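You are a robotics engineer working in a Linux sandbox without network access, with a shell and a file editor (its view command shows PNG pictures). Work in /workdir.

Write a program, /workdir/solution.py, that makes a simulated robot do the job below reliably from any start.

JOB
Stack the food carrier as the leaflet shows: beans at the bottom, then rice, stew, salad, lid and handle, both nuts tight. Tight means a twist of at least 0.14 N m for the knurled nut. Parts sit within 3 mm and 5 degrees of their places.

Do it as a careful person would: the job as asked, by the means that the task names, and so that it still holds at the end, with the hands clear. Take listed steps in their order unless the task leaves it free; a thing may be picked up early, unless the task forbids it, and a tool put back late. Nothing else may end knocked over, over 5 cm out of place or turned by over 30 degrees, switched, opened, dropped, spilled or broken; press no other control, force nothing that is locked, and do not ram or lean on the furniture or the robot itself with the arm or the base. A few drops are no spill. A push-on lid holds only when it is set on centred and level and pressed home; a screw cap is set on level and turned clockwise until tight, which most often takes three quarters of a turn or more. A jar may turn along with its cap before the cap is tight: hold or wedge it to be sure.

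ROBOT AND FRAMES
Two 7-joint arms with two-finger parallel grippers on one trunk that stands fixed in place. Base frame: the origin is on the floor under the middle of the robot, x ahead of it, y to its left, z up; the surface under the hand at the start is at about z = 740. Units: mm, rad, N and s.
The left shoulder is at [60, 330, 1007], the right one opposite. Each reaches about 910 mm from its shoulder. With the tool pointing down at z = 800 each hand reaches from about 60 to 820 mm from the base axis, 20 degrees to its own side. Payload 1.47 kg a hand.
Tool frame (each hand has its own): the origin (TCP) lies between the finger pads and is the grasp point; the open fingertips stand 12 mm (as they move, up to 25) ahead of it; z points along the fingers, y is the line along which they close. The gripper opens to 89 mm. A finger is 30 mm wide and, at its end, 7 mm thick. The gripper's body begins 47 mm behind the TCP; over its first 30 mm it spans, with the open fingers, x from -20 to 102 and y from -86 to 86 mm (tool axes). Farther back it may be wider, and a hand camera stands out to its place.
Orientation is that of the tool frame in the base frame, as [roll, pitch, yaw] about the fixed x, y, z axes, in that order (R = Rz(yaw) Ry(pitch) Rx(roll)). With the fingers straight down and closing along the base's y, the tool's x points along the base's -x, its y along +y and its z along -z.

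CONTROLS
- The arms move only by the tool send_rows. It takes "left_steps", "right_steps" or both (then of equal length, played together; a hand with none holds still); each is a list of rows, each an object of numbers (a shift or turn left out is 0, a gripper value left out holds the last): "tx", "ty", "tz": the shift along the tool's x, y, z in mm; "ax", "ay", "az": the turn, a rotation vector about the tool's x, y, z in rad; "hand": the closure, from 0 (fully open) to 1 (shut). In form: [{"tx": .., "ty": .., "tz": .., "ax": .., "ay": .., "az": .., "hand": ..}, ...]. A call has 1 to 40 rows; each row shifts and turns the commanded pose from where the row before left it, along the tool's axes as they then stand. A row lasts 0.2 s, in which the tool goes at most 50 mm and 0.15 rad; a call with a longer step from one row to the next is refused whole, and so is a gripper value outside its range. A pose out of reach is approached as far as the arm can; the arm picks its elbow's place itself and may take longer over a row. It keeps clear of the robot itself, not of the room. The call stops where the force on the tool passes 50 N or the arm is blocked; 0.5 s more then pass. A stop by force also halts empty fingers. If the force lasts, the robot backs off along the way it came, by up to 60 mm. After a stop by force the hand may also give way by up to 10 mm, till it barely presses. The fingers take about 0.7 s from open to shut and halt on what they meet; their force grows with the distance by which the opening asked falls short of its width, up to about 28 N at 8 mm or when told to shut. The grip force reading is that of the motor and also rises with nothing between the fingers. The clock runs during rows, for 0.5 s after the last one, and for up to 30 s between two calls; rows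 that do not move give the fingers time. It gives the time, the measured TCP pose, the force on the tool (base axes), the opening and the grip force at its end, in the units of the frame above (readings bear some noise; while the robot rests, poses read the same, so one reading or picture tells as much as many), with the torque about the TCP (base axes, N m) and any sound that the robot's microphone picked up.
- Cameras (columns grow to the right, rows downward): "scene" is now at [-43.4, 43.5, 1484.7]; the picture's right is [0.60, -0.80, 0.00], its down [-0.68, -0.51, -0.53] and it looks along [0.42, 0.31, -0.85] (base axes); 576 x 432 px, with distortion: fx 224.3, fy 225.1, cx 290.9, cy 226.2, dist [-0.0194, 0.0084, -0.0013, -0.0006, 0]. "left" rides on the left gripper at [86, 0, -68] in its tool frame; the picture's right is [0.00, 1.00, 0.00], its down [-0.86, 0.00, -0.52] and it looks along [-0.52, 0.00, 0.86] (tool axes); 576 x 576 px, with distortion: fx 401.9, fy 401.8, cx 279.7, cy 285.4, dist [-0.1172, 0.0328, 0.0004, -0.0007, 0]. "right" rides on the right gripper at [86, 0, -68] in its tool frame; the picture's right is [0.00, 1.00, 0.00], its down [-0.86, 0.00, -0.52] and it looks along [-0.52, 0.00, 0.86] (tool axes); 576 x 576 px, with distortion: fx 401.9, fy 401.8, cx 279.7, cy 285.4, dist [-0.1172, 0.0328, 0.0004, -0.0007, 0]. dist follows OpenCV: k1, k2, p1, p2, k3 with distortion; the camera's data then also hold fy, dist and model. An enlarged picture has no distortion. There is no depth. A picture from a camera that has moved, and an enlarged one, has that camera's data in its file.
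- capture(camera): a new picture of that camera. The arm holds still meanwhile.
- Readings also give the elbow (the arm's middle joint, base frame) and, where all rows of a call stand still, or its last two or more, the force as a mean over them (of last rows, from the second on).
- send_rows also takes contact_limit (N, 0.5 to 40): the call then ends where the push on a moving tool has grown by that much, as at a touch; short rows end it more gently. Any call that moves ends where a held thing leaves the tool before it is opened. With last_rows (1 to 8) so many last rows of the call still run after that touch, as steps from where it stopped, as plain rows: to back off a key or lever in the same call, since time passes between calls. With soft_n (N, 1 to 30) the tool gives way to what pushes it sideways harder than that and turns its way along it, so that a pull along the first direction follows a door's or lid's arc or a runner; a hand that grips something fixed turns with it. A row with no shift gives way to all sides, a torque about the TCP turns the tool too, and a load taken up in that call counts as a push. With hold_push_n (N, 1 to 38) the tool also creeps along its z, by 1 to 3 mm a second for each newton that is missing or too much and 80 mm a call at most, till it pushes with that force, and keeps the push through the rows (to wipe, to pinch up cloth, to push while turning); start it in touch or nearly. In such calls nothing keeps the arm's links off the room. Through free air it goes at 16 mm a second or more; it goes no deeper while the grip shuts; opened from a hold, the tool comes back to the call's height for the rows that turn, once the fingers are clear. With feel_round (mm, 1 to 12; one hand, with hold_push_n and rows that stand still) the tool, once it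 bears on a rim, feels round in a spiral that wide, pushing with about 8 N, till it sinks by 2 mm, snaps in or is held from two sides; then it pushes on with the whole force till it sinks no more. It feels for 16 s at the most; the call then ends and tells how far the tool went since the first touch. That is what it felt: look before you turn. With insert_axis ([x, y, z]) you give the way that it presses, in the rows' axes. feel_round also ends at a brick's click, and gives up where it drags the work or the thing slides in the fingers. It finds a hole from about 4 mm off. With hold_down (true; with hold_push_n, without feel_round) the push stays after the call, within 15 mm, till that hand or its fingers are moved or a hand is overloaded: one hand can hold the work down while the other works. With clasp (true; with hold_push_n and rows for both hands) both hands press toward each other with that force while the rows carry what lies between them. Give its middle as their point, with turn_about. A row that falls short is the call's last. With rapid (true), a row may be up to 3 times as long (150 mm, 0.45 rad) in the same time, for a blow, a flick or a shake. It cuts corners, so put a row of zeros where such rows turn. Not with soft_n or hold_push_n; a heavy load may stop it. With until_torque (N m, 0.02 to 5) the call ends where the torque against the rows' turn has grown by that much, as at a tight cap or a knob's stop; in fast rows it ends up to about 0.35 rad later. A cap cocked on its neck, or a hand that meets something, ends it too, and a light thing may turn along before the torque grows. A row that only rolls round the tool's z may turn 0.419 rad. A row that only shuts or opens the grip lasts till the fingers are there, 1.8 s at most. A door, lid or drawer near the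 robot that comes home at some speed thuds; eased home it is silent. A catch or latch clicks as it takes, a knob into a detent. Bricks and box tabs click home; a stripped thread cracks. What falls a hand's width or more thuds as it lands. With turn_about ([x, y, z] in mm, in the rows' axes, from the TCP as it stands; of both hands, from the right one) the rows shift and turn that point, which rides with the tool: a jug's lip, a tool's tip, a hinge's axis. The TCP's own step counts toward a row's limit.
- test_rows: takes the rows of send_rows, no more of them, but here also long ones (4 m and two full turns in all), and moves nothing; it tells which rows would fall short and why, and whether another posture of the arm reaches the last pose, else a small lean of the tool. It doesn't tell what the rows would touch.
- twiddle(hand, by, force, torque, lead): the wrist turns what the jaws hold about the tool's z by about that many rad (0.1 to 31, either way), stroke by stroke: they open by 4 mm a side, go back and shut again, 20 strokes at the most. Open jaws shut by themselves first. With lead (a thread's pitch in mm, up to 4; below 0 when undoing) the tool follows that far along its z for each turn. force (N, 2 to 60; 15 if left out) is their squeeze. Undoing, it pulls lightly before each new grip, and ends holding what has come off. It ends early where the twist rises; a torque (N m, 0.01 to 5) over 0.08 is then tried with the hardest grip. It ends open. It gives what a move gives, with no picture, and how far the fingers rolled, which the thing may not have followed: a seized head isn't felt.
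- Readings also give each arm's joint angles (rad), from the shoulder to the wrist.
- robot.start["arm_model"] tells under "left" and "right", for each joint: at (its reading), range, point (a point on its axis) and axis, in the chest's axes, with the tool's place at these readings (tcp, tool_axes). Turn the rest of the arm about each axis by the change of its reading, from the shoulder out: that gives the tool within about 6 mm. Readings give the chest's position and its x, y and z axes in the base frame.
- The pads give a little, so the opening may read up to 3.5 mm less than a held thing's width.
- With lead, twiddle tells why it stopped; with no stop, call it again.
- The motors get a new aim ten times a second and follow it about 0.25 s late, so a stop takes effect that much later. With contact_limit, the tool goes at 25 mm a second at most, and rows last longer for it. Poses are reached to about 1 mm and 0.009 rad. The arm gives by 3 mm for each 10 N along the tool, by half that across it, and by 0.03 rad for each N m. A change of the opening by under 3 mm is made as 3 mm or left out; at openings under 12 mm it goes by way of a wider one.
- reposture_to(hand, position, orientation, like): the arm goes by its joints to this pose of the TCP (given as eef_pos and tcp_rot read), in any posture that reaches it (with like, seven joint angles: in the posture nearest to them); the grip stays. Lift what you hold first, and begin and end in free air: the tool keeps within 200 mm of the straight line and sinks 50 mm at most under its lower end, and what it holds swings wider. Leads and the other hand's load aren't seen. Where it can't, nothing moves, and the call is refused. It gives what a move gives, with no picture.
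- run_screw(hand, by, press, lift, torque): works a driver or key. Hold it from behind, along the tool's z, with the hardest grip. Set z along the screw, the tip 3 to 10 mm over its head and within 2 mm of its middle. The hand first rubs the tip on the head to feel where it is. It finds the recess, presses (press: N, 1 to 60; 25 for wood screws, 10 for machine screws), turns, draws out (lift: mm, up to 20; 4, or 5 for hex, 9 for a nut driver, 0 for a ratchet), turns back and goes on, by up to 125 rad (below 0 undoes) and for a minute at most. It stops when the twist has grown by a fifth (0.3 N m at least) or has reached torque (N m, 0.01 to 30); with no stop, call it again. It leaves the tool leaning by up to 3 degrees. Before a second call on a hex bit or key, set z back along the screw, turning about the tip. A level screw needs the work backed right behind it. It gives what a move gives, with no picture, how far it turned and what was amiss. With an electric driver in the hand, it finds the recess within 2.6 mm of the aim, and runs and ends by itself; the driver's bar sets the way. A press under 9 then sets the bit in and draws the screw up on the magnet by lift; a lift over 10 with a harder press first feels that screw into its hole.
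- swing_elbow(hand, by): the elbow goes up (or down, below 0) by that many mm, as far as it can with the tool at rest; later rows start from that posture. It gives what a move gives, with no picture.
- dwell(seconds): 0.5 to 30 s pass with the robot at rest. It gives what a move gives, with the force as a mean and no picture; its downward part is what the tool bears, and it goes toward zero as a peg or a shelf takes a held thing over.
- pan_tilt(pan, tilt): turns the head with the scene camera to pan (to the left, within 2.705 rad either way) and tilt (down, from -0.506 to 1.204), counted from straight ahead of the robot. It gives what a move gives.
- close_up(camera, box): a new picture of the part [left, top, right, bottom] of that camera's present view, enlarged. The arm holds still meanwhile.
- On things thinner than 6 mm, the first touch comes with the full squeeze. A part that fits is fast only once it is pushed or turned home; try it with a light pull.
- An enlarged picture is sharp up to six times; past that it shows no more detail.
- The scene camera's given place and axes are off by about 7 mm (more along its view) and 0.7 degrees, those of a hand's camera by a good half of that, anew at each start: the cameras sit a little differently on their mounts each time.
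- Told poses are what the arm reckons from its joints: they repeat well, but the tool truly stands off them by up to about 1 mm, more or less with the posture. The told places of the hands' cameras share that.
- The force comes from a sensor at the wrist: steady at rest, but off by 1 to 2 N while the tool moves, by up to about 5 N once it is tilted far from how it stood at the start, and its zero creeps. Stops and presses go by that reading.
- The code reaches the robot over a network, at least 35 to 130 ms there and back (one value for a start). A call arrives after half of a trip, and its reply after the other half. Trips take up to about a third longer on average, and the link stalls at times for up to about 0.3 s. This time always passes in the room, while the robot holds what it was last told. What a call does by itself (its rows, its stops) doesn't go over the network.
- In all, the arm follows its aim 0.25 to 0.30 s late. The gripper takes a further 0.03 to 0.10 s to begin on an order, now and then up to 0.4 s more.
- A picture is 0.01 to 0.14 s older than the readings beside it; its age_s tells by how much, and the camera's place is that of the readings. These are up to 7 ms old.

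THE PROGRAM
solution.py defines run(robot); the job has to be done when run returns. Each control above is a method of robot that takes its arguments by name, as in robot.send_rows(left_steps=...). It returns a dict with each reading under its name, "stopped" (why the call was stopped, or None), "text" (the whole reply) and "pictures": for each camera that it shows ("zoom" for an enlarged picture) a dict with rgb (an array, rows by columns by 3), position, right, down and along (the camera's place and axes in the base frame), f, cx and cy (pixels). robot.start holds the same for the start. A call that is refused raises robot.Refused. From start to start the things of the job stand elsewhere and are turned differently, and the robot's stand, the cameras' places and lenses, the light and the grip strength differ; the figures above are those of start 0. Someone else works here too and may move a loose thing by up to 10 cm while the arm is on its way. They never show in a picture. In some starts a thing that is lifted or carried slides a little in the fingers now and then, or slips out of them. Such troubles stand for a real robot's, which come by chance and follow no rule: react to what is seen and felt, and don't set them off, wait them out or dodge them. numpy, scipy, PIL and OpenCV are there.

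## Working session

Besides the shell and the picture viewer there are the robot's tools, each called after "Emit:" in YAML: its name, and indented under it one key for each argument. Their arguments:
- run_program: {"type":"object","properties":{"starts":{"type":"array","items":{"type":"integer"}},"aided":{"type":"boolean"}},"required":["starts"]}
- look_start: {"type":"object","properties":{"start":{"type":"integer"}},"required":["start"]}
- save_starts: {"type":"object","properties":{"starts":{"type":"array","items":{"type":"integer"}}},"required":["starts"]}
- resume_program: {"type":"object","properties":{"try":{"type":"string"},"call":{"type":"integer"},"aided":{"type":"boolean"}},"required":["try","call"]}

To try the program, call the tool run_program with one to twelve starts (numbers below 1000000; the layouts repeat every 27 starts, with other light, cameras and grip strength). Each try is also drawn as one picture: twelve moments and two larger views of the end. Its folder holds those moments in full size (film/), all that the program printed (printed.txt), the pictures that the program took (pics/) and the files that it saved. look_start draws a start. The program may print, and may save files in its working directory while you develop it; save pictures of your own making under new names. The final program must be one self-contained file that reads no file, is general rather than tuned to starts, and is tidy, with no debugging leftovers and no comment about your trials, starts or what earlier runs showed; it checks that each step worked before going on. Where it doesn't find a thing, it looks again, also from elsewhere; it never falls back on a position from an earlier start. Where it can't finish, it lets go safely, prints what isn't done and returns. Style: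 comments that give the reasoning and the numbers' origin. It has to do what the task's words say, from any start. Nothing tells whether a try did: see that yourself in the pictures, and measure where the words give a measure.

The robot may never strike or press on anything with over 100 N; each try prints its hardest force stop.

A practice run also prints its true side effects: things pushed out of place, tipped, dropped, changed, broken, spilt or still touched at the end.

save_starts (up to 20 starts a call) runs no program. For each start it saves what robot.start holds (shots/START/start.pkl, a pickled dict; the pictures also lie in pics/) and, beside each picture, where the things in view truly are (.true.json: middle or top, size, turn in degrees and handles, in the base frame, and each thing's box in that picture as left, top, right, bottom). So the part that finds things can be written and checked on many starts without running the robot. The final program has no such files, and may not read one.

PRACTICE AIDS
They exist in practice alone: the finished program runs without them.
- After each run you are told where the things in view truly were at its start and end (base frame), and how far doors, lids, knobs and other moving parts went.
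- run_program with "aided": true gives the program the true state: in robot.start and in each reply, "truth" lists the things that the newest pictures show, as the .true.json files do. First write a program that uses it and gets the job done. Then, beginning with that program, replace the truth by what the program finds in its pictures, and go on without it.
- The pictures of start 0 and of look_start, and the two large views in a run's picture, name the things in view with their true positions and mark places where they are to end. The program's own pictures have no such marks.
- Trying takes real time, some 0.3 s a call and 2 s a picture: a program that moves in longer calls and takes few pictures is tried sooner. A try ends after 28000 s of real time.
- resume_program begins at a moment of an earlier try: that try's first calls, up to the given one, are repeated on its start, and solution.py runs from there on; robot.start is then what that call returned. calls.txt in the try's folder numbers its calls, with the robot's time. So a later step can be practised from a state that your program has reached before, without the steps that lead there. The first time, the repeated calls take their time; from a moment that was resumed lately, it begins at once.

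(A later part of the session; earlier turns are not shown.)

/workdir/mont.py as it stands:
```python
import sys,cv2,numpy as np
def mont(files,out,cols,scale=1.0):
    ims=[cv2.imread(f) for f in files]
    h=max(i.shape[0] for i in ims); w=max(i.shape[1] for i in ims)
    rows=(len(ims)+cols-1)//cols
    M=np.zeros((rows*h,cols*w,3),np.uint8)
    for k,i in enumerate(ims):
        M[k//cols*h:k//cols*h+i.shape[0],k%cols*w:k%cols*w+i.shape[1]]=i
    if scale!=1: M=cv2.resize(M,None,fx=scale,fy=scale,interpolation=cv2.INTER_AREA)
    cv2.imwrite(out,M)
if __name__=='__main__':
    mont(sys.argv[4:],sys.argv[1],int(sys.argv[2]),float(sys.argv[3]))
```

```bash
cd /workdir; sed -n 1,430p src/p4.py
```

```text
# ---------------------------------------------------------------- the job
# Where each part's origin ends up, in the frame's frame, in the leaflet's order.
SEATS = {**{name: [0, 0, DISH_FLOOR + level * PAN_PITCH] for level, name in enumerate(PANS)},
         "lid": [0, 0, 165.3], "handle": [0, 0, 165.3 + KNOB_TOP],
         "nut 1": [ROD_X, 0, 194.0], "nut 2": [-ROD_X, 0, 194.0]}
ROUND = ("lid", "nut")
LID_PLAY = 1.1                    # the lid's lip goes into a pan this far off centre
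# A nut drops this far down before its thread takes; under the thread the rod
# is a little thicker, and a hole that rubs on it catches at that step.
NUT_START, THREAD_END = 200.4, 191.0
STROKE = 2.3                      # the wrist screws from this roll to its opposite
# Twists: one that a free nut doesn't reach, the task's 0.14 N m with twice the
# sensor's noise on top, and one beyond which there is no need to go.
SEATED, TIGHT, AMPLE = 0.12, 0.16, 0.3
CARRYING_STEP = 24.0              # a row; so food is carried at 120 mm a second
LOW = 16.0                        # over free table a load is carried this high
PADS = 16.0                       # the fingers press this far ahead of the TCP
# The width that the fingers meet, and how far they open to get round it.
GRIPS = {**{name: (4.5, 27.0) for name in PANS}, "lid": (2 * KNOB_RADIUS, 62.0),
         "handle": (2 * BAR_RADIUS, 36.0), "nut": (2 * NUT_RADIUS, 42.0)}
GRIP_BY_THE_ENDS, GRIP_BY_THE_STRAP = (2 * BAR_END, FULL_OPENING), (STRAP_TOP, 27.0)
# Azimuth from the shoulder and distance of the views over the table; those
# after the first three are for things that these don't show.
OVERVIEWS = [(0.75, 580), (0.15, 580), (-0.45, 580), (-0.15, 430), (0.45, 430), (1.05, 500),
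             (0.5, 700), (-0.2, 700), (-0.8, 600)]


class Job:
    def __init__(self, robot):
        self.arm, self.other = Arm(robot, "left"), Arm(robot, "right")
        self.finder, self.carrier_view = None, None
        self.ground = []        # where things have been seen to stand on the table
        self.places = {}        # the loose things and the frame, in the base frame
        self.stack = {}         # the parts on the carrier, in the frame's frame
        self.held, self.in_hand = None, None      # a name, and its pose in the tool frame
        self.width, self.opening = None, None     # of the grip, as in GRIPS
        self.spot = None        # where on the table the load can be stood if need be
        self.last_seen = None   # the place of the part that is being worked on

    # ------------------------------------------------------------ keeping clear
    def obstacles(self, but):
        things = {**self.places, **{name: self.frame @ pose for name, pose in self.stack.items()}}
        return np.vstack([np.zeros((0, 3))] + [pose.place(SKINS[kind(name)])
                                               for name, pose in things.items() if name not in but])

    def clearance(self, tools, opening=None, but=(), loaded=True):
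        """How near wrist, hand and load come to the things round them, up to 40 mm."""
        points, least = self.obstacles(but), 40.0
        hand = hand_blocks(self.arm.opening if opening is None else opening)
        for tool in tools:
            near = tool.local(points[length(points - tool.place([0, 0, -100])) < 260])
            if len(near):
                wrist = length(near - tool.local(self.arm.wrist(tool))).min() - Arm.WRIST_RADIUS
                least = min(least, max(wrist, 0.0), *(block.gap(near) for block in hand))
                if self.held and loaded:
                    near = self.in_hand.local(near)
                    least = min(least, *(block.gap(near) for block in BLOCKS[kind(self.held)]))
        return least

    def inland(self, point):
        """How far a point is from the table's edge at the least; below 0 if it may be past it.

        The table is convex: all between the things that stand on it is table too.
        """
        return cv2.pointPolygonTest(cv2.convexHull(np.float32(self.ground)), point[:2].tolist(), True)

    def cruising_height(self):
        """The TCP's height at which fingers and load pass 14 mm over the carrier."""
        top = SEATS["handle"][2] + BAR_Z + BAR_RADIUS if "handle" in self.stack else ROD_TOP
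        hang = self.in_hand.place(SKINS[kind(self.held)])[:, 2].max() if self.held else 0.0
        return TABLE + top + 14 + max(hang, 30.0)

    def travel(self, goal, opening=None, low=False, step=None):
        """Up, across and down, by a detour if the leaflet or the rods are in the way."""
        arm, cruise = self.arm, self.cruising_height()
        if self.held not in PANS:
            arm.unwind()
        step = step or (CARRYING_STEP if self.held else 42.0)
        enough = min(20.0, self.clearance([goal], opening)) - 1.5
        best = (-np.inf, None)
        for height, inward in [(TABLE, 0)] * low + [(cruise + higher, inward)
                                                    for inward in (0, 70, 140) for higher in (0, 70)]:
            top = arm.drawn_in(arm.aim.at_height(max(arm.aim.p[2], height)))
            corners = [top, arm.drawn_in(top, inward),
                       arm.drawn_in(goal.at_height(max(goal.p[2], height)), inward), goal]
            # Straight up is the way the hand came; only the rest needs judging.
            gap = self.clearance([top] + arm.through(corners, step), opening)
            if gap > best[0] + 1:
                best = (gap, corners)
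            if gap >= enough:
                break
        if best[0] < np.clip(enough, 0.5, 4.0):
            raise Trouble("there is no free way")
        arm.run(arm.through([arm.aim] + best[1], step) or [goal], opening)

    def park(self):
        self.travel(self.arm.parked())

    # ------------------------------------------------------------ seeing
    @property
    def frame(self):
        return self.places["frame"]

    def look(self):
        """A picture; it also tells how the load now lies in the fingers."""
        view = self.arm.look()
        if self.held:
            self.see_load(view)
            view.hide(view.tool @ self.in_hand, [block.skin() for block in BLOCKS[kind(self.held)]])
        return view

    def see_load(self, view):
        name, before = kind(self.held), view.tool @ self.in_hand
        if abs(self.arm.opening - self.width) > 3.0:
            raise Trouble("the fingers have lost their hold")
        # Between the pads a load can slide and pivot, and do little else.
        spread = hinged_spread(before, view.tool.backed(-PADS), [2.5, 0.8, 3], [0.025, 0.04, 0.025])
        if name in PANS:          # a pan slides sideways by turning about its middle
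            spread[0] = np.append(0 * UP, before.R[:, 2] * 2.5 / RIM_IN)
        result = fit([view], OUTLINES[name], before, 0.35 * spread)
        if not result.good(0.72, 0.2):
            result = best_fit([view], OUTLINES[name], (
                (before.nudged(np.array([sideways, 0, down, 0, pivot, 0]) @ spread), spread)
                for pivot in (0, 2.5, -2.5) for down in (0, 2, 4, -2) for sideways in (0, 2, -2)))
        # Dim light may hide a third of the edges even where the pose is right.
        if not result.good(0.57, 0.2):
            raise Trouble("it doesn't lie in the fingers as it should")
        self.in_hand = view.tool.inverse() @ result.pose

    def overview(self, azimuth, radius):
        # Leaning by 0.54 rad, the hand's camera looks straight down, from 480 mm.
        self.travel(self.arm.posed(self.arm.at(azimuth, radius, ALOFT), lean=0.54), FULL_OPENING)
        return self.look()

    def missing(self):
        return [name for name in ("frame", *SEATS)
                if name not in self.places and name not in self.stack and name != self.held]

    def admit(self, found):
        """Enter new finds on the map, the best first, if their place is free."""
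        for what, result in sorted(found, key=lambda find: -find[1].quality * find[1].seen ** 0.3):
            names = [name for name in self.missing() if kind(name) == what]
            # Two parts' middles are at least their half widths apart.
            taken = any(apart(result.pose.p, pose.p)
                        < 0.8 * (BLOCKS[what][0].half[1] + BLOCKS[kind(other)][0].half[1])
                        for other, pose in self.places.items() if other != "leaflet")
            if names and not taken:
                self.places[names[0]] = result.pose
                self.ground.append(result.pose.p[:2])

    def survey(self):
        """Find all things, and with their help the camera's true place."""
        arm = self.arm
        arm.go(arm.drawn_in(arm.aim.at_height(ALOFT)))
        views = [self.overview(*where) for where in OVERVIEWS[:3]]
        self.finder = Finder(views, arm.shoulder)
        self.admit([find for view in views for find in self.finder.find(view, OUTLINES)])
        for where in OVERVIEWS[3:]:
            if self.missing():
                views.append(self.overview(*where))
                self.admit(self.finder.find(views[-1], map(kind, self.missing())))
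        if "frame" not in self.places:
            raise Trouble("the frame is nowhere to be seen")
        leaflet = self.finder.leaflet(views, self.frame)
        if leaflet:
            self.places["leaflet"] = leaflet
            self.ground += [leaflet.place([LEAFLET_PROP, side * LEAFLET_SIDE, 0])[:2] for side in (1, -1)]
        over = self.frame.p - 30 * heading(arm.azimuth(self.frame.p)) + (ROD_TOP + 64) * UP
        for roll in (-2.0, 0.0, 2.0):
            self.travel(arm.drawn_in(arm.posed(over, roll)))
            views.append(self.look())
        parts = {name: pose for name, pose in self.places.items() if name != "leaflet"}
        for doubt in (1.0, 0.3):
            calibrate(arm.mount, views, parts, doubt)
        arm.mount.known = True
        self.places.update(parts)

    def refresh(self, view):
        """Check the map against a picture: things may have been moved or dropped."""
        for name, pose in list(self.places.items()):
            if name in SEATS and self.in_plain_sight(view, OUTLINES[kind(name)], pose):
                spread = flat_spread(3.0, 0.03 * (kind(name) not in ROUND))
                result = fit([view], OUTLINES[kind(name)], pose, spread)
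                if self.finder.confirms(view, kind(name), result):
                    self.places[name] = result.pose
                else:
                    del self.places[name]
        if self.missing():
            self.admit(self.finder.find(view, map(kind, self.missing())))
        if not fit([view], self.carrier_outline, self.frame, flat_spread(2.0, 0.02)).good(0.5, 0.0):
            frame = self.find_carrier(view)
            if frame and apart(frame.p, self.frame.p) > 6:
                self.places["frame"] = frame
                raise Trouble("the carrier has been moved")

    def in_plain_sight(self, view, outline, pose):
        """Mostly in the picture, seen fairly steeply, and not past the carrier or the leaflet."""
        eye, edges = view.camera.p, Edges(view, outline, pose)
        if edges.count < 0.6 * edges.total or apart(eye, pose.p) > 0.8 * (eye[2] - pose.p[2]):
            return False
        tall = self.obstacles([name for name in SEATS if name not in self.stack])
        return length(tall[::3, None] - np.linspace(pose.p + 50 * UP, eye, 20)).min() > 30

    def lookouts(self, point):
        """Views of the table, the first of them over this point if there is one."""
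        if point is not None:
            radius = np.clip(apart(point, self.arm.shoulder) - 90, 380, 700)
            yield self.overview(self.arm.azimuth(point), radius)
        for where in OVERVIEWS:
            yield self.overview(*where)

    def search(self, name):
        """Make sure that a loose part is on the map."""
        if name not in self.places:
            for view in self.lookouts(self.last_seen):
                self.refresh(view)
                if name in self.places:
                    return
            raise Trouble("it is nowhere to be seen")

    # ------------------------------------------------------------ seeing the carrier
    def top(self):
        """The carrier's topmost wide part, and its pose in the frame's frame."""
        names = [name for name in self.stack if kind(name) != "nut"]
        return (names[-1], self.stack[names[-1]]) if names else ("frame", Pose([0, 0, 0], np.eye(3)))

    def carrier_outline(self, eye):
        name, pose = self.top()
        edges = [posed_outline(OUTLINES[name], pose, eye)]
        if name == "lid":         # it is round: the ears under it show the turn
            edges.append(posed_outline(lambda e: past_rim(PAN_EARS, e, PAN_HEIGHT),
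                                       self.stack[PANS[-1]], eye))
        if name == "handle":
            lid = arc(pose.local(self.stack["lid"].place(LID_EDGE * UP)), LID_RADIUS, 80)
            edges.append(posed_outline(lambda e: past_handle(lid, e), pose, eye))
        edges = np.vstack(edges)
        for nut in (pose.p for name, pose in self.stack.items() if kind(name) == "nut"):
            edges = edges[apart(sighted_at(edges, eye, nut[2] + NUT_TOP / 2), nut) > NUT_RADIUS + 4]
        return edges

    def find_carrier(self, view):
        """The frame's rough pose, wherever the picture shows the carrier; or None."""
        name, top = self.top()
        if "lid" in self.stack:
            plan = Plan(view, TABLE, SEATS["lid"][2] + LID_EDGE)
            places = plan.best_places(arc([0, 0, 0], LID_RADIUS, 120), [0.0], 0.15, 3)
        else:
            places = [standing(result.pose.p) for _, result in self.finder.find(view, [name], TABLE + top.p[2])]
        guesses = (self.finder.turned(view, self.carrier_outline, place) for place in places)
        result = best_fit([view], self.carrier_outline, ((guess, flat_spread(2.5, 0.04)) for guess in guesses))
        if not result or not result.good(0.6):
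            return None
        # Both ends look alike; the rods keep their names.
        return standing(result.pose.p, self.frame.yaw + wrap(result.pose.yaw - self.frame.yaw, np.pi))

    def find_tip(self, view, near):
        """The tip of a rod within about 8 mm of this point; or None.

        Steel on steel, it shows well enough in an enlarged picture only.
        """
        shifts = [0 * UP] + [4.5 * heading(angle) for angle in np.arange(6) * np.pi / 3]
        starts = [(Pose(near + shift, np.eye(3)), flat_spread(2.0)) for shift in shifts]
        close_up = self.arm.close_up(view, near)
        result = best_fit([close_up], tip_outline, starts)
        if result.good(0.72, 0.7):
            return result.pose.p
        # Where the rod's end is as grey as the strap behind it, it fits no better
        # than the hole does.  Then it has to be where the part's hole puts it.
        result = fit([close_up], tip_outline, starts[0][0], flat_spread(1.0))
        return result.pose.p if result.good(0.52, 0.7) and apart(result.pose.p, near) < 2.2 else None

    def measure_rods(self):
        """Measure the frame by its rods, with an empty hand; tells the view, or None."""
        arm = self.arm
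        # From beside the line of the rods, the camera sees both alike and the top part whole.
        over = arm.posed(self.frame.p, wrap(self.frame.yaw + np.pi / 2 - arm.azimuth(self.frame.p), np.pi))
        self.travel(arm.drawn_in(over.shifted(-25 * over.R[:, 0]).at_height(self.cruising_height() + 20)))
        view = self.look()
        rough = fit([view], self.carrier_outline, self.frame, flat_spread(3.0, 0.04))
        frame = rough.pose if rough.good(0.5) else self.find_carrier(view)
        tips = (frame or self.frame).place([[ROD_X, 0, ROD_TOP], [-ROD_X, 0, ROD_TOP]])
        # A nut hides its rod; the handle under it then has to do.
        tips = [tip if frame and shows_nut(view, Pose(tip - 9 * UP, np.eye(3))) else self.find_tip(view, tip)
                for tip in tips]
        if any(tip is None for tip in tips) or abs(apart(*tips) - 2 * ROD_X) > 2.5:
            return None
        self.places["frame"] = standing(np.mean(tips, axis=0), bearing(tips[0] - tips[1]))
        return view

    def measure_carrier(self):
        """Measure the frame, wherever it has got to; tells the view."""
        if self.carrier_view and self.carrier_view.tool is self.arm.pose:
            return self.carrier_view      # the hand hasn't stirred since it was taken
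        view, lookouts = self.measure_rods(), self.lookouts(self.frame.p)
        while not view:
            far = next(lookouts, None)
            if not far:
                raise Trouble("the carrier is nowhere to be seen")
            frame = self.find_carrier(far)
            if frame:
                self.places["frame"] = frame
                view = self.measure_rods()
        self.carrier_view = view
        return view

    def inspect(self, name):
        """Measure the carrier and look whether this part sits on it."""
        view = self.measure_carrier()
        seat = self.stack.pop(name, Pose(SEATS[name], np.eye(3)))
        if name in self.places:
            return False
        if kind(name) == "nut":
            if shows_nut(view, self.frame @ seat.at_height(ROD_TOP - 9)):
                self.stack[name] = seat
            return name in self.stack
        spread = flat_spread(2.5, 0.04 * (name != "lid"), 3.0, 0.03)
        part = fit([view], OUTLINES[name], self.frame @ seat, spread)
        if self.finder.confirms(view, name, part):
            # The task's 3 mm and 5 degrees, less what the picture may be off by.  All
            # but the lid only have to be on the rods, which leave them less play than that.
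            # A part can't lie under its seat: a little too low is the picture's error.
            pose = self.frame.inverse() @ part.pose
            miss = pose.p - SEATS[name]
            if length(miss[:2]) < (2.4 if name == "lid" else 4.0) and -6 < miss[2] < 2.5 and pose.tilt < 0.06:
                self.stack[name] = pose.raised(max(0.0, -miss[2]))
            else:                 # it counts as loose, and will be lifted off and set on anew
                self.places[name] = part.pose
        return name in self.stack

    def sight_rod(self, seat):
        """Measure a rod again with the wrist as it will be over the seat: that
        takes out what is left of the camera's and the arm's errors."""
        arm, tool = self.arm, self.frame @ seat @ self.in_hand.inverse()
        # A nut's own rod, else the one on the camera's side.
        side = np.sign(seat.p[0] or tool.R[:, 0] @ self.frame.R[:, 0])
        expected = self.frame.place([side * ROD_X, 0, ROD_TOP])

        def merit(pose):
            sight = (pose @ self.in_hand).local(np.linspace(pose.place(CAMERA), expected, 30))
            free = min(block.gap(sight) for block in BLOCKS[kind(self.held)])
            return min(free, 9.0) + min(arm.slack(pose), 0.0)

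        # The tip is to lie nearly under the camera, where its height hardly counts.
        poses = [Pose(expected - tool.R @ [x, y, 0], tool.R).at_height(self.cruising_height())
                 for x, y in ((55, 0), (62, 32), (62, -32), (78, 35), (78, -35))]
        self.travel(arm.drawn_in(max(poses, key=merit)))
        tip = self.find_tip(self.look(), expected)
        if tip is None or apart(tip, expected) > 3.5:
            raise Trouble("the rod isn't where it was")
        self.places["frame"] = self.frame.shifted(tip - expected)

    # ------------------------------------------------------------ picking up
    def by_the_wall(self, place, at, side, lean=0.0):
        """A grasp on a pan, this angle from an ear; the fingertips stay 1 mm over the food."""
        tips = 56.3 * heading(at) + (FOOD_TOP + 1 + FINGER_SIDE * np.sin(lean)) * UP
        axes = turn_z(at - side * np.pi / 2) @ turn([0, -lean, 0]) @ DOWN
        return place @ Pose(tips, axes).backed(finger_reach(GRIPS[PANS[0]][1]))

    def leaning(self, point, leans, opening):
        """Poses that lean outward, to reach farther, with the fingertips' lower corner at a point."""
        for lean in leans:
            for swerve in (0.0, 0.25, -0.25, 0.5, -0.5):      # to pass the leaflet
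                axes = turn_z(swerve) @ self.arm.posed(point, lean=lean).R
                # The more upright a finger, the more of its width counts.
                short = max(1.0, FINGER_SIDE - 20 * lean) * heading(self.arm.azimuth(point) + swerve)
                yield Pose(point - short - axes @ [-FINGER_SIDE, 0, finger_reach(opening)], axes)

    def grasps(self, name, place):
        """The tool poses in which an upright part can be lifted."""
        if name in PANS:
            # 72 degrees from an ear, the hand passes the rods and its camera sees that ear.
            return [self.by_the_wall(place, ear + side * np.radians(72), side)
                    for ear in (0, np.pi) for side in (1, -1)]
        if name == "handle":
            # The bar is round, so the hand may lean over it, away from the carrier.
            return [place @ Pose(BAR_Z * UP, turn_z(ear) @ turn([lean, 0, 0]) @ DOWN).backed(7)
                    for ear in (0, np.pi) for lean in np.arange(-4, 5) * 0.2]
        floor, width = place.place([0, 0, LID_FACE + 1.2 if name == "lid" else 2.5]), GRIPS[kind(name)][0]
        plumb = [self.arm.posed(floor + finger_reach(width) * UP, roll) for roll in (0.0, 0.8, -0.8, 1.6, -1.6)]
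        return plumb + list(self.leaning(floor, np.arange(0.15, 1.0, 0.07), width))

    def by_the_ends(self, place, side=0.0, lean=-0.4):
        """A grasp on a fallen handle's bar; pointing at the strap, the fingers can tip the handle up."""
        bar = standing(place.place(BAR_Z * UP), bearing(place.R[:, 2]) + side, TABLE + 2)
        tips = bar @ Pose([0, 0, 0], turn([0, -lean, 0]) @ DOWN) @ Pose([12 * np.sign(lean), 0, 0], np.eye(3))
        return tips.backed(finger_reach(2 * BAR_END) + 1)

    def by_the_strap(self, place, along, side, lean):
        """A grasp on a fallen handle's strap, which stands on edge."""
        axes = turn([-np.pi / 2, 0, 0]) @ turn_z(side) @ turn([0, -lean, 0]) @ DOWN
        return place @ Pose([along, 5, STRAP_TOP / 2], axes).backed(PADS + 2)

    def grips(self, name, place):
        """The kinds of grip for a part, the best first, each with its grasps."""
        if not has_fallen(place):
            return [(GRIPS[kind(name)], self.grasps(name, place))]
        # Where the bar's ends can't be got at, the handle is moved by its strap first.
        strap = [self.by_the_strap(place, along, side, lean)
                 for along, side in ((52, np.pi), (-52, 0)) for lean in (0.0, 0.5)]
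        return [(GRIP_BY_THE_ENDS, [self.by_the_ends(place)]), (GRIP_BY_THE_STRAP, strap)]

    def handholds(self, name):
        """Like grips(), but good only for sliding a part along the table."""
        place = self.places[name]
        if name in PANS:
            return [(GRIPS[name], [self.by_the_wall(place, ear + np.radians(at), side, lean)
                                   for ear in (0, np.pi) for at in range(40, 141, 20)
                                   for side in (1, -1) for lean in (0.0, 0.3, 0.6)])]
        if name == "lid":         # shut fingers, on the near side of its face
            point = place.p - 46 * heading(self.arm.azimuth(place.p)) + (LID_FACE + 1) * UP
            return [((0.0, 0.0), self.leaning(point, (0.7, 0.85, 1.0), 0.0))]
        if name == "handle" and has_fallen(place):
            # Leaning more toward its camera's side, the hand would meet the table.
            ways = [(side, lean) for side in (0, np.pi) for lean in (-0.4, 0.0, 0.4, 0.8)]
            return [(GRIP_BY_THE_ENDS, [self.by_the_ends(place, *way) for way in ways]),
                    (GRIP_BY_THE_STRAP, [self.by_the_strap(place, along, *way)
                                         for along in (68, -68) for way in ways])]
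        if name == "handle":
            return [(GRIP_BY_THE_ENDS, [
                place @ Pose(BAR_Z * UP, turn_z(side * np.pi / 2) @ turn([0, lean, 0]) @ DOWN).backed(8)
                for side in (1, -1) for lean in (0.3, -0.3, 0.6, -0.6)])]
        return self.grips(name, place)

    def settings(self, name, in_hand):
        """The seats (in the frame's frame) that differ in the part's turn only."""
        if kind(name) not in ROUND:
            return [Pose(SEATS[name], turn_z(yaw)) for yaw in (0, np.pi)]
        point = np.array(SEATS[name], float)
        if name == "lid":         # as near the axis as its play in the top pan allows
```

```bash
cd /workdir; sed -n 431,860p src/p4.py
```

```text
            off = self.stack[PANS[-1]].p[:2]
            point[:2] = off * (1 - LID_PLAY / max(length(off), LID_PLAY))
        outward = self.arm.azimuth(self.frame.place(point)) - self.frame.yaw
        return [Pose(point, turn_z(outward + roll - in_hand.inverse().yaw)) for roll in (0, 0.8, -0.8)]

    def ease(self, tools, opening, but):
        """How much room and reach these tool poses leave, in mm; below 0 if none."""
        slack = min(self.arm.slack(tool) for tool in tools)
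        roll = max(abs(self.arm.attitude(tool)[0]) for tool in tools)
        if slack < 0 or roll > Arm.ROLL:
            return -1.0
        gap = self.clearance(tools, opening, but, loaded=False)
        return min(gap, 25.0) + min(slack, 30.0) / 4 + (Arm.ROLL - roll) if gap > 3 else -1.0

    def approach(self, tool):
        """The pose from which the hand takes its last look before a grasp, and the grasp."""
        return [self.arm.drawn_in(tool.backed(40)), tool]

    def best_setting(self, name, in_hand, start):
        """The ease of the seat that is easiest to get to in this grip, from this tool pose, and that seat."""
        best = (-100.0, None)
        for seat in self.settings(name, in_hand):
            low = self.frame @ seat @ in_hand.inverse()
            tools = [low.raised(by) for by in np.linspace(0, ROD_TOP + 8 - seat.p[2], 6)]
            ease = self.ease(tools, GRIPS[kind(name)][0 if kind(name) == "nut" else 1], [name, *self.stack])
            if ease >= 0 and low.tilt < (0.5 if name == "handle" else 0.12):
                # Where all else is alike, the load isn't swung round for nothing.
                ease -= 0.7 * abs(self.arm.attitude(low)[0] - self.arm.attitude(start)[0])
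                best = max(best, (ease, seat), key=lambda pair: pair[0])
        return best

    def seat_for_load(self):
        return self.best_setting(self.held, self.in_hand, self.arm.aim)[1]

    def best_grasp(self, name, grips):
        """In the part's frame, the grasp that suits both ends of the way, else its start; or None."""
        place = self.places[name]
        # A part that is on the carrier has to come straight up off the rods.
        rise = TABLE + ROD_TOP - place.p[2] if apart(place.p, self.frame.p) < ROD_X + 10 else 0.0

        def merit(tool):
            ease = self.ease(self.approach(tool) + [tool.raised(rise)], self.opening, [name])
            if ease < 0:
                return -np.inf
            return ease - 30 * tool.tilt + self.best_setting(name, tool.inverse() @ place, tool)[0]

        for (self.width, self.opening), tools in grips:
            tool = max(tools, key=merit)
            if merit(tool) > -np.inf:
                return place.inverse() @ tool
        return None

    def sight_part(self, name, grasp):
        """Go to a part, looking at it from high up and once more from just above."""
        arm, expected = self.arm, self.places[name]
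        over = (expected @ grasp).backed(40)
        self.travel(arm.drawn_in(over.at_height(max(over.p[2], self.cruising_height()))), self.opening)
        self.refresh(self.look())
        if name not in self.places or apart(self.places[name].p, expected.p) > 15:
            raise Trouble("it isn't where it was")
        self.travel(self.approach(self.places[name] @ grasp)[0], low=True)
        spread = flat_spread(2.5, 0.03 * (kind(name) not in ROUND), 0.7)
        view = self.look()
        result = fit([view], OUTLINES[kind(name)], self.places.pop(name), spread)
        if not self.finder.confirms(view, kind(name), result):
            raise Trouble("it isn't where it was")
        return result.pose

    def pick(self, name, grasp):
        """Close the fingers on a part."""
        arm, self.last_seen = self.arm, self.places[name].p
        if arm.mount.known:
            tool = self.sight_part(name, grasp) @ grasp
        else:                     # the right hand goes by what the left one's camera has seen
            tool = self.places.pop(name) @ grasp
            self.travel(self.approach(tool)[0], self.opening)
        arm.go(arm.drawn_in(tool.backed(30)), 10.0)
        if arm.feel(tool, 5.0, 4.0) and tool.local(arm.pose.p)[2] < -4:
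            self.let_go()
            raise Trouble("the fingers met something on their way")
        arm.follow([arm.aim])
        arm.grip(0.0)
        if abs(arm.opening - self.width) > 3.0:
            self.let_go()
            raise Trouble("the fingers didn't close on it")
        self.held, self.in_hand = name, grasp.inverse()

    def change_hands(self):
        try:
            self.park()
        finally:
            self.arm, self.other = self.other, self.arm

    def drag(self, name):
        """Slide a part that can't be lifted where it is to a place nearby where it can."""
        def merit(shift):
            end = self.places[name].shifted(shift)
            if self.inland(end.p) < 0:
                return -np.inf
            return max(self.ease(self.approach(tool), opening, [name])
                       for (_, opening), tools in self.grips(name, end) for tool in tools)

        shifts = [far * heading(angle) for far in (50, 100) for angle in np.arange(0, 2 * np.pi, 0.3)]
        shifts.sort(key=merit, reverse=True)
        if not self.best_grasp(name, self.handholds(name)) and self.other.azimuth(self.places[name].p) < 0.6:
            self.change_hands()
        arm = self.arm
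        try:
            grasp = self.best_grasp(name, self.handholds(name))
            if not grasp:
                raise Trouble("it is out of reach")
            self.pick(name, grasp)
            arm.feel(arm.aim.raised(-5), 1.0, 3.0)      # to bear on it lightly
            for shift in shifts:
                way = arm.between(arm.aim, arm.aim.shifted(shift), 4.0)
                # The part may lie against something: judge the way from 12 mm on.
                if arm.slack(way[-1]) >= 0 and self.clearance(way[2::3]) > 3:
                    return arm.run(way)
        finally:
            if self.held:
                self.let_go()
            if arm.side == "right":
                self.change_hands()

    # ------------------------------------------------------------ carrying
    def stances(self, spot, seat):
        """How the load might be stood on a spot: if it can, turned as it is to be set on."""
        arm, part = self.arm, self.arm.aim @ self.in_hand
        if (self.width, self.opening) == GRIP_BY_THE_ENDS:
            # Within 30 degrees of upright, the handle rocks onto its heavy strap.
            pose = Pose(spot, arm.posed(spot, lean=1.0).R @ self.in_hand.R)
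            return [pose.raised(TABLE - pose.place(SKINS["handle"])[:, 2].min())]
        if has_fallen(part):
            poses = [standing(spot, arm.azimuth(spot) + np.pi / 2 + roll) @ ON_ITS_SIDE
                     for roll in (0, 0.8, -0.8, 1.6, -1.6, 2.2, -2.2)]
            return [pose for pose in poses
                    if self.ease(self.approach(self.by_the_ends(pose)), FULL_OPENING, []) > 20]
        if seat:
            return [standing(spot, (self.frame @ seat).yaw)]
        if kind(self.held) in ROUND:
            return [standing(spot, part.yaw + arm.azimuth(spot) - arm.azimuth(part.p))]
        # Ears across the arm's direction leave the choice of either side.
        return [standing(spot, arm.azimuth(spot) + side * np.pi / 2) for side in (1, -1)]

    def low_way(self, start, spot):
        """The tool's way with the load just over the table, bent round the carrier if need be; or None."""
        arm, goal = self.arm, (spot @ self.in_hand.inverse()).raised(LOW)
        ways = [arm.between(start, goal, CARRYING_STEP)]
        middle = ways[0][len(ways[0]) // 2]
        away = heading(bearing((middle @ self.in_hand).p - self.frame.p))
        corners = [Pose(middle.p + bend * away, pose.R) for bend in (40, 80, 120) for pose in (middle, start)]
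        for corner in corners:
            if arm.can_take(corner) and self.inland((corner @ self.in_hand).p) > -20:
                ways.append(arm.through([start, corner, goal], CARRYING_STEP))
        return next((way for way in ways if self.clearance(way) > 8), None)

    def free_spot(self, start):
        """A pose beside the carrier in which the load can stand, easily got to from this tool pose.

        The load is raised there, and what falls bounces: so keep off the table's edge.
        """
        def column(pose):
            return [(pose @ self.in_hand.inverse()).raised(by) for by in range(0, 221, 55)]

        arm, part, seat = self.arm, self.arm.aim @ self.in_hand, self.seat_for_load()
        spots = [standing(self.frame.p + radius * heading(angle)).p
                 for radius in range(160, 341, 30) for angle in np.arange(0, 2 * np.pi, 0.2)]
        spots = [spot for spot in spots if 330 < apart(spot, arm.shoulder) < 670 and self.inland(spot) > 0]
        spots.sort(key=lambda spot: apart(spot, part.p) + 2 * apart(spot, self.frame.p)
                   - 3 * min(self.inland(spot), 120))
        poses = [pose for spot in spots for pose in self.stances(spot, seat)
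                 if all(map(arm.can_take, column(pose)))]
        gaps = [self.clearance(column(pose), self.opening) for pose in poses]
        poses = [pose for pose, gap in zip(poses, gaps) if gap >= min(max(gaps) - 4, 25)] or [part]
        return next((pose for pose in poses[:12] if self.low_way(start, pose)), poses[0])

    def carry(self, grasp):
        """Bring the load up beside the carrier, checking on the way that the grip holds.

        Over free table it is carried low, as one carries what might spill.
        False if it can't be set on the carrier in this grip.
        """
        arm = self.arm

        def check():
            self.look()
            slid = self.in_hand.local(PADS * UP)[2] - grasp.place(PADS * UP)[2]
            if slid > 3.5:        # sag and the pads' give account for up to 2 mm
                raise Trouble("it has slid in the fingers")

        lifted = arm.drawn_in(arm.aim.raised(LOW))
        self.spot = self.free_spot(lifted)
        arm.go(lifted, 5.0)
        check()
        way = self.low_way(arm.aim, self.spot)
        if way:
            arm.run(way)
            check()
        if not self.seat_for_load():
            return False
        self.travel(arm.drawn_in(arm.aim.at_height(self.cruising_height())))
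        check()
        return True

    # ------------------------------------------------------------ putting down
    def let_go(self):
        """Open, and draw the fingers straight back out of the way."""
        arm, self.held = self.arm, None
        arm.grip(self.opening)
        arm.go(arm.drawn_in(arm.aim.backed(34)), 12.0)

    def set_down(self):
        """Stand the load on its spot, gently: the grip may be failing."""
        arm, tool = self.arm, self.spot @ self.in_hand.inverse()
        way = arm.aim.step_to(tool)
        if length(way[:2]) > 20 or way[2] < -70 or length(way[3:]) > 0.3:
            # A pan that has swung down in the fingers hangs up to 70 mm lower.
            self.travel(tool.raised(70), low=True, step=12.0)
        arm.feel(tool.raised(-3), 3.0, 4.0)
        self.last_seen = self.spot.p
        self.let_go()

    def line_up(self, seat, height):
        """Bring the load over its seat, its underside at this height in the frame."""
        arm, target = self.arm, self.frame @ seat.at_height(height)
        self.travel(target @ self.in_hand.inverse())
        for _ in range(3):
            self.look()
            marks = self.marks()
            if apart((arm.pose @ self.in_hand).place(marks), target.place(marks)).max() < 0.9:
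                return
            arm.go(target @ self.in_hand.inverse(), 3.0)

    def marks(self):
        """The points of the load that have to be over their places: its holes, or its middle."""
        name = kind(self.held)
        return [[0, 0, 0]] if name in ROUND else [[side * ROD_X, 0, HOLE_Z[name]] for side in (1, -1)]

    def lower(self, seat, rest, stages):
        """Feel the load down till it rests at this height in the frame.

        Each stage is a height, a step and a force.  Where the load catches it
        is lifted off, levelled and shifted a little, each time another way.
        """
        arm, nudge, catches = self.arm, np.zeros(3), 0

        def tool(height):
            return (self.frame @ seat.at_height(height) @ self.in_hand.inverse()).shifted(nudge)

        def reached():
            marks = np.array(self.marks())
            return (self.frame.local((arm.pose @ self.in_hand).place(marks)) - marks)[:, 2].max()

        for number, (height, step, force) in enumerate(stages):
            while True:
                arm.feel(tool(height), step, force)
                if number == 0 and self.held != "lid":
                    self.look()   # an ear on a rod's tip may just tip the load in the fingers
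                stuck_at = reached()
                # Nothing catches less than 2.7 mm over a seat.  But where shifting doesn't
                # help, the load's measured height is likelier to be off; inspect() will tell.
                if stuck_at < max(height, rest) + min(2.0 + 0.5 * catches, 3.5):
                    break
                arm.go(arm.aim.raised(4), 4.0)
                catches += 1
                if catches > 9:
                    raise Trouble(f"it sticks {stuck_at - rest:.0f} mm over its seat")
                self.look()
                # Steps of 2.4 rad spread evenly over the holes' play.
                nudge = 0.57 * np.sqrt(catches) * heading(2.4 * catches)
                arm.go(tool(stuck_at + 3), 3.0)

    def put_on(self, name):
        """Set the load on the carrier."""
        seat = self.seat_for_load()
        self.sight_rod(seat)
        rest = NUT_START if kind(name) == "nut" else seat.p[2]
        stages = [(rest - 2, 1.2, 4.0 if name == "handle" else 6.0)]
        if name in PANS:
            # Slowly over the rods' ends: a miss shows as a touch before it can
            # cock the pan in the fingers, which takes about 4 N on an ear.
            stages[:0] = [(THREAD_END - 3 - HOLE_Z[name], 1.2, 3.0), (rest + 9, 5.0, 5.0)]
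        self.line_up(seat, rest + 12 if name == "lid" else ROD_TOP + 4 - HOLE_Z[kind(name)])
        self.lower(seat, rest, stages)
        if name in PANS:
            self.draw_nearer()
        self.stack[name], self.last_seen = seat.at_height(rest), self.frame.place(seat.p)
        self.let_go()

    def draw_nearer(self):
        """With a pan still in the grip, slide the carrier in till a nut can be set on either rod."""
        arm = self.arm
        tools = [arm.posed(self.frame.place([side * ROD_X, 0, ROD_TOP + 46])) for side in (1, -1)]
        need = max(length(arm.drawn_in(tool).p - tool.p) for tool in tools)
        if need > 0:
            shift = -(need + 3) * heading(arm.azimuth(self.frame.p))
            arm.go(arm.aim.shifted(shift), 2.0)
            self.places["frame"] = self.frame.shifted(shift)

    # ------------------------------------------------------------ the nuts
    def sight_nut(self, name):
        """Measure the nut under the hand from two sides, as the wrist rolls back."""
        arm, views, guess = self.arm, [], self.frame @ self.stack[name]
        for roll in (min(arm.attitude(arm.aim)[0], 0.0), STROKE):
            arm.spin(roll)
            views.append(self.look())
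            views[-1].hide(self.frame @ self.stack["handle"], [BLOCKS["handle"][1].skin()])
        result = best_fit(views, nut_outline, ((guess.raised(by), flat_spread(2.0, 0.0, 2.5, 0.02))
                                               for by in (0, 5, -5, 10)), 0.7)
        if not result.good(0.55, 0.25):
            raise Trouble("it isn't to be seen on its rod")
        # The turning fingers draw the carrier about a little.
        self.places["frame"] = self.frame.shifted((result.pose.p - guess.p) * [1, 1, 0])
        self.stack[name] = self.stack[name].raised(result.pose.p[2] - guess.p[2])
        return standing(result.pose.p, z=result.pose.p[2])

    def tighten(self, zero):
        """Turn the gripped nut on in small steps; tells the greatest twist that it bore.

        After a stop by torque the wrist springs back, which loosens the nut, so
        the last turn is a plain one.  The fingers slip on the knurl before
        anything can come to harm; 0.6 rad take them over its next ridge.
        """
        arm, most = self.arm, 0.0
        for _ in range(12):
            arm.follow([arm.aim @ Pose([0, 0, 0], turn_z(0.05))])
            most = max(most, arm.moment[2] - zero)
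            if most > AMPLE:
                break
        return most

    def screw(self, name):
        """Turn a nut down its rod till it is tight."""
        arm, bottom = self.arm, TABLE + SEATS[name][2]

        def tool(tips):
            point = standing(self.frame.place(self.stack[name].p), z=bottom + tips).p
            return arm.posed(point + finger_reach(2 * NUT_RADIUS) * UP,
                             np.clip(arm.attitude(arm.aim)[0], -STROKE, STROKE))

        # Opened by just 2.5 mm a side, the fingers turn clear of the handle's bar.
        loose, seated = 2 * NUT_RADIUS + 5, False
        self.travel(tool(34), loose)
        for stroke in range(20):      # the 6.5 turns of thread take nine
            nut, zero = self.sight_nut(name), arm.moment[2]
            gap = nut.p[2] - bottom
            if gap > NUT_START - SEATS[name][2] + 3:
                self.places[name] = nut
                del self.stack[name]
                raise Trouble("it hasn't sunk on to its thread")
            # Fingertips 5 mm over the strap cover the knurl all the way down.
            if stroke == 0 or apart(arm.pose.p, nut.p) > 1.2:
                arm.feel(tool(5), 4.0, 5.0)
            arm.grip(0.0)
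            # The pictures give the gap to about 1.5 mm; a nut that binds higher isn't home.
            if seated and self.tighten(zero) >= TIGHT and gap < 2.5:
                return self.let_go()
            # A stop comes 0.25 s late: near the end, turn slowly.
            seated = arm.spin(-STROKE, Arm.ROW_ROLL if gap > 1.8 else 0.1, until_torque=SEATED)
            arm.grip(loose)
        raise Trouble("it doesn't get tight")

    # ------------------------------------------------------------ the whole
    def bring(self, name):
        """Bring a loose part to its seat, taking a new grip on the way if need be."""
        for _ in range(4):
            self.search(name)
            grasp = self.best_grasp(name, self.grips(name, self.places[name]))
            if not grasp:
                self.drag(name)
                continue
            self.pick(name, grasp)
            if self.carry(grasp):
                return self.put_on(name)
            self.set_down()
        raise Trouble("no grip on it suits its seat")

    def assemble(self, name):
        """Get a part to its seat, unless it is there already, and see that it sits right."""
        if not self.inspect(name):
            self.bring(name)
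            if not self.inspect(name):
                raise Trouble("it doesn't sit in its place")
        if kind(name) == "nut":
            self.screw(name)

    def insist(self, what, attempts, step, *arguments):
        """Take a step again and again till it works; False if it never does.

        Each attempt begins with an empty hand: a load is stood on the table first.
        """
        for _ in range(attempts):
            try:
                if self.held:
                    self.set_down()
                step(*arguments)
                return True
            except Exception as trouble:      # whatever it was, a fresh look is the remedy
                print(f"{what}: {trouble}")
                if self.held and self.arm.opening < self.width - 2.0:     # it has slipped out
                    self.last_seen, self.held = (self.arm.pose @ self.in_hand).p, None
        return False

    def work(self):
        """Do the job and take the hand away; tells the parts that were seen to be in place."""
        done = []
        self.insist("right hand", 2, self.other.go, self.other.parked())
        if self.insist("survey", 3, self.survey):
            for name in SEATS:
                self.last_seen = None
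                if self.insist(name, 10, self.assemble, name):
                    done.append(name)
                elif kind(name) != "nut":     # only the second nut doesn't rest on the part before it
                    break
        self.insist("left hand", 3, self.park)
        return done


def run(robot):
    done = Job(robot).work()
    undone = [name for name in SEATS if name not in done]
    print("Not done: " + ", ".join(undone) if undone else "The carrier is stacked and both nuts are tight.")
```

```bash
cd /workdir; P=runs/037_start453/pics; python3 mont.py /tmp/m.png 3 0.75 $P/197_left.png $P/199_left.png $P/206_left.png $P/208_left.png $P/210_left.png $P/214_left.png; cat dev/hook.py; cat dev/ed.py
```

```text
# ======== DEV HOOK (not in the final file)
import pickle as _pk, sys as _sys, time as _time, traceback as _tb, builtins as _bi
np.set_printoptions(suppress=True,precision=2,linewidth=200)
_LOG=open('log.txt','w',buffering=1); _S=dict(n=0,clock=0,truth={},job=None,ov=0)
def _log(*a): _bi.print(f"[{_S['n']:3d} {_S['clock']:5.0f}]",*a,file=_LOG)
def print(*a):
    _log('PRINT',*a); _bi.print(f"[{_S['n']}]",*a)
    if _sys.exc_info()[0] not in (None,Trouble): _log(_tb.format_exc())
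_NM={'black bean pan':'beans','white rice pan':'rice','red stew pan':'stew','green salad pan':'salad','carrier frame':'frame','carrier lid':'lid','carrying handle':'handle','knurled nut':'nut'}
class _Spy:
    def __init__(s,r): s._r=r; s.start=r.start; s.Refused=r.Refused
    def __getattr__(s,k):
        f=getattr(s._r,k)
        def g(**a):
            o=f(**a); _S['n']+=1; _S['clock']=o.get('clock',_S['clock'])
            if k in('capture','close_up'):
                if 'truth' in o and k=='capture': _log('   truth',' '.join(f"{_NM[t['name']]}({t['centre'][0]:.0f},{t['centre'][1]:.0f},{t['foot_top_z'][0]:.0f},y{t['yaw']:.0f},t{t['tilt']:.0f})" for t in o['truth'] if t['name'] in _NM))
            else:
                rows=a.get('left_steps',[]); e={x:y for x,y in a.items() if 'steps' not in x}
                _log(k,len(rows),e or '',o['left_eef_pos'],'J7',o['left_joint angles'][6],'J56',o['left_joint angles'][4:6],'F',o['left_force'],'M',o['left_moment'],'w',o['left_grip_width'],(o['stopped'] or '').replace('stopped in ','').replace(' (left hand)','').replace('the force on the tool changed by as much as was asked','TOUCH').replace('the commanded pose now lies on the row\'s line, as far along as the tool got',''))
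            return o
        return g
_fit=fit
def fit(views,outline,guess,spread):
    r=_fit(views,outline,guess,spread); fr=_sys._getframe(1)
    if fr.f_code.co_name=='best_fit': fr=fr.f_back
    if fr.f_code.co_name=='find_carrier' and r.quality<.6: return r
    who=fr.f_code.co_name
    if who not in('guesses','find','calibrate') and (who!='refresh' or r.quality<.6 or length(r.pose.p-guess.p)>2):
        nm=fr.f_locals.get('name',''); d=r.pose.p-guess.p
        _log(f'   fit {who} {nm} q{r.quality:.2f} s{r.seen:.2f} at',r.pose.p.round(1),f'yaw{np.degrees(r.pose.yaw):.1f} tilt{np.degrees(r.pose.tilt):.1f} d',d.round(1),np.degrees(turn_vector(r.pose.R@guess.R.T)).round(1),f"ov{_S['ov']}")
        if (who!='refresh' or r.quality<.6) and (who not in('see_load','find_tip') or _S.get('lastov')!=_S['n'] or r.quality>.7):
            _S['lastov']=_S['n']
            ims=[]
            for v in views:
                im=np.ascontiguousarray(v.rgb[...,::-1].astype(np.uint8)); px=v.project(r.pose.place(outline(r.pose.local(v.camera.p))[:,0]))
                for (a,b),ok in zip(px,v.shows(px)):
                    if 0<=a<im.shape[1]-1 and 0<=b<im.shape[0]-1: im[int(round(b)),int(round(a))]=(0,255,255) if ok else (255,0,255)
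                ims.append(im)
            cv2.imwrite(f"ov{_S['ov']}.jpg",np.hstack(ims),[1,92])
        _S['ov']+=1
    return r
def _trace(name):
    f=getattr(Job,name)
    def g(s,*a,**k):
        _S['job']=s; _log('>>',name,*[x for x in a if isinstance(x,(str,float,int))])
        if name=='assemble' and _S.get('asm')!=a[0]: _S['asm']=a[0]; _pk.dump(_state(s),open(f"state_{a[0].replace(' ','')}.pkl",'wb'))
        o=f(s,*a,**k)
        if name=='survey': _log('mount',s.arm.mount.error[:3],s.arm.mount.error[3:]*1000,{k:v.p[:2].round().tolist() for k,v in s.places.items()})
        if name=='measure_rods': _log('   frame',o is not None,s.frame.p,round(np.degrees(s.frame.yaw),1))
        if name=='sight_rod': _log('   frame',s.frame.p)
        if name in('inspect','assemble','screw','tighten'): _log('<<',name,o if not isinstance(o,Pose) else (o.p,o.tilt))
        if name=='inspect' and a[0] in s.stack: _log('   rel',s.stack[a[0]].p-SEATS[a[0]],np.degrees(s.stack[a[0]].tilt))
        return o
    setattr(Job,name,g)
def _state(s):
    P=lambda d:{k:(v.p,v.R) for k,v in d.items()}; m=s.arm.mount.on_tool()
    return dict(n=_S['n'],places=P(s.places),stack=P(s.stack),err=s.arm.mount.error,told=(m.p,m.R),finder=s.finder.__dict__,ground=s.ground)
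def _restore(robot,path):
    d=_pk.load(open(path,'rb')); st=dict(robot.start)
    if 'arm_model' not in st: st['arm_model']=_pk.load(open('/workdir/shots/0/start.pkl','rb'))['arm_model']
    st.update(robot.dwell(seconds=.5)); robot.start=st
    j=Job(robot); P=lambda d:{k:Pose(*v) for k,v in d.items()}
    j.places,j.stack,j.ground=P(d['places']),P(d['stack']),list(np.reshape(d['ground'],(-1,2))); m=j.arm.mount; m.error,m.known,m.told=d['err'],True,[Pose(*d['told'])]*20
    j.finder=Finder.__new__(Finder); j.finder.__dict__.update(d['finder']); _S['n']=d['n']+1
    return j
for _n in ('survey','search','pick','carry','drag','set_down','measure_rods','sight_rod','line_up','lower','inspect','screw','tighten','assemble','let_go','park'):
    if hasattr(Job,_n): _trace(_n)
_run=run
def run(robot):
    try: _run(_Spy(robot))
    except Exception: _log(_tb.format_exc()); raise
def sub(s,a,b,new):
    i=s.index(a); j=s.index(b,i) if b else len(s); return s[:i]+new+s[j:]
def rep(s,a,b):
    assert s.count(a)==1,(s.count(a),a); return s.replace(a,b)
class F:
    def __init__(s,n): s.p=f'/workdir/src/p{n}.py' if isinstance(n,int) else n; s.s=open(s.p).read()
    def rep(s,a,b): s.s=rep(s.s,a,b); return s
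    def sub(s,a,b,n): s.s=sub(s.s,a,b,n); return s
    def save(s): open(s.p,'w').write(s.s)
```

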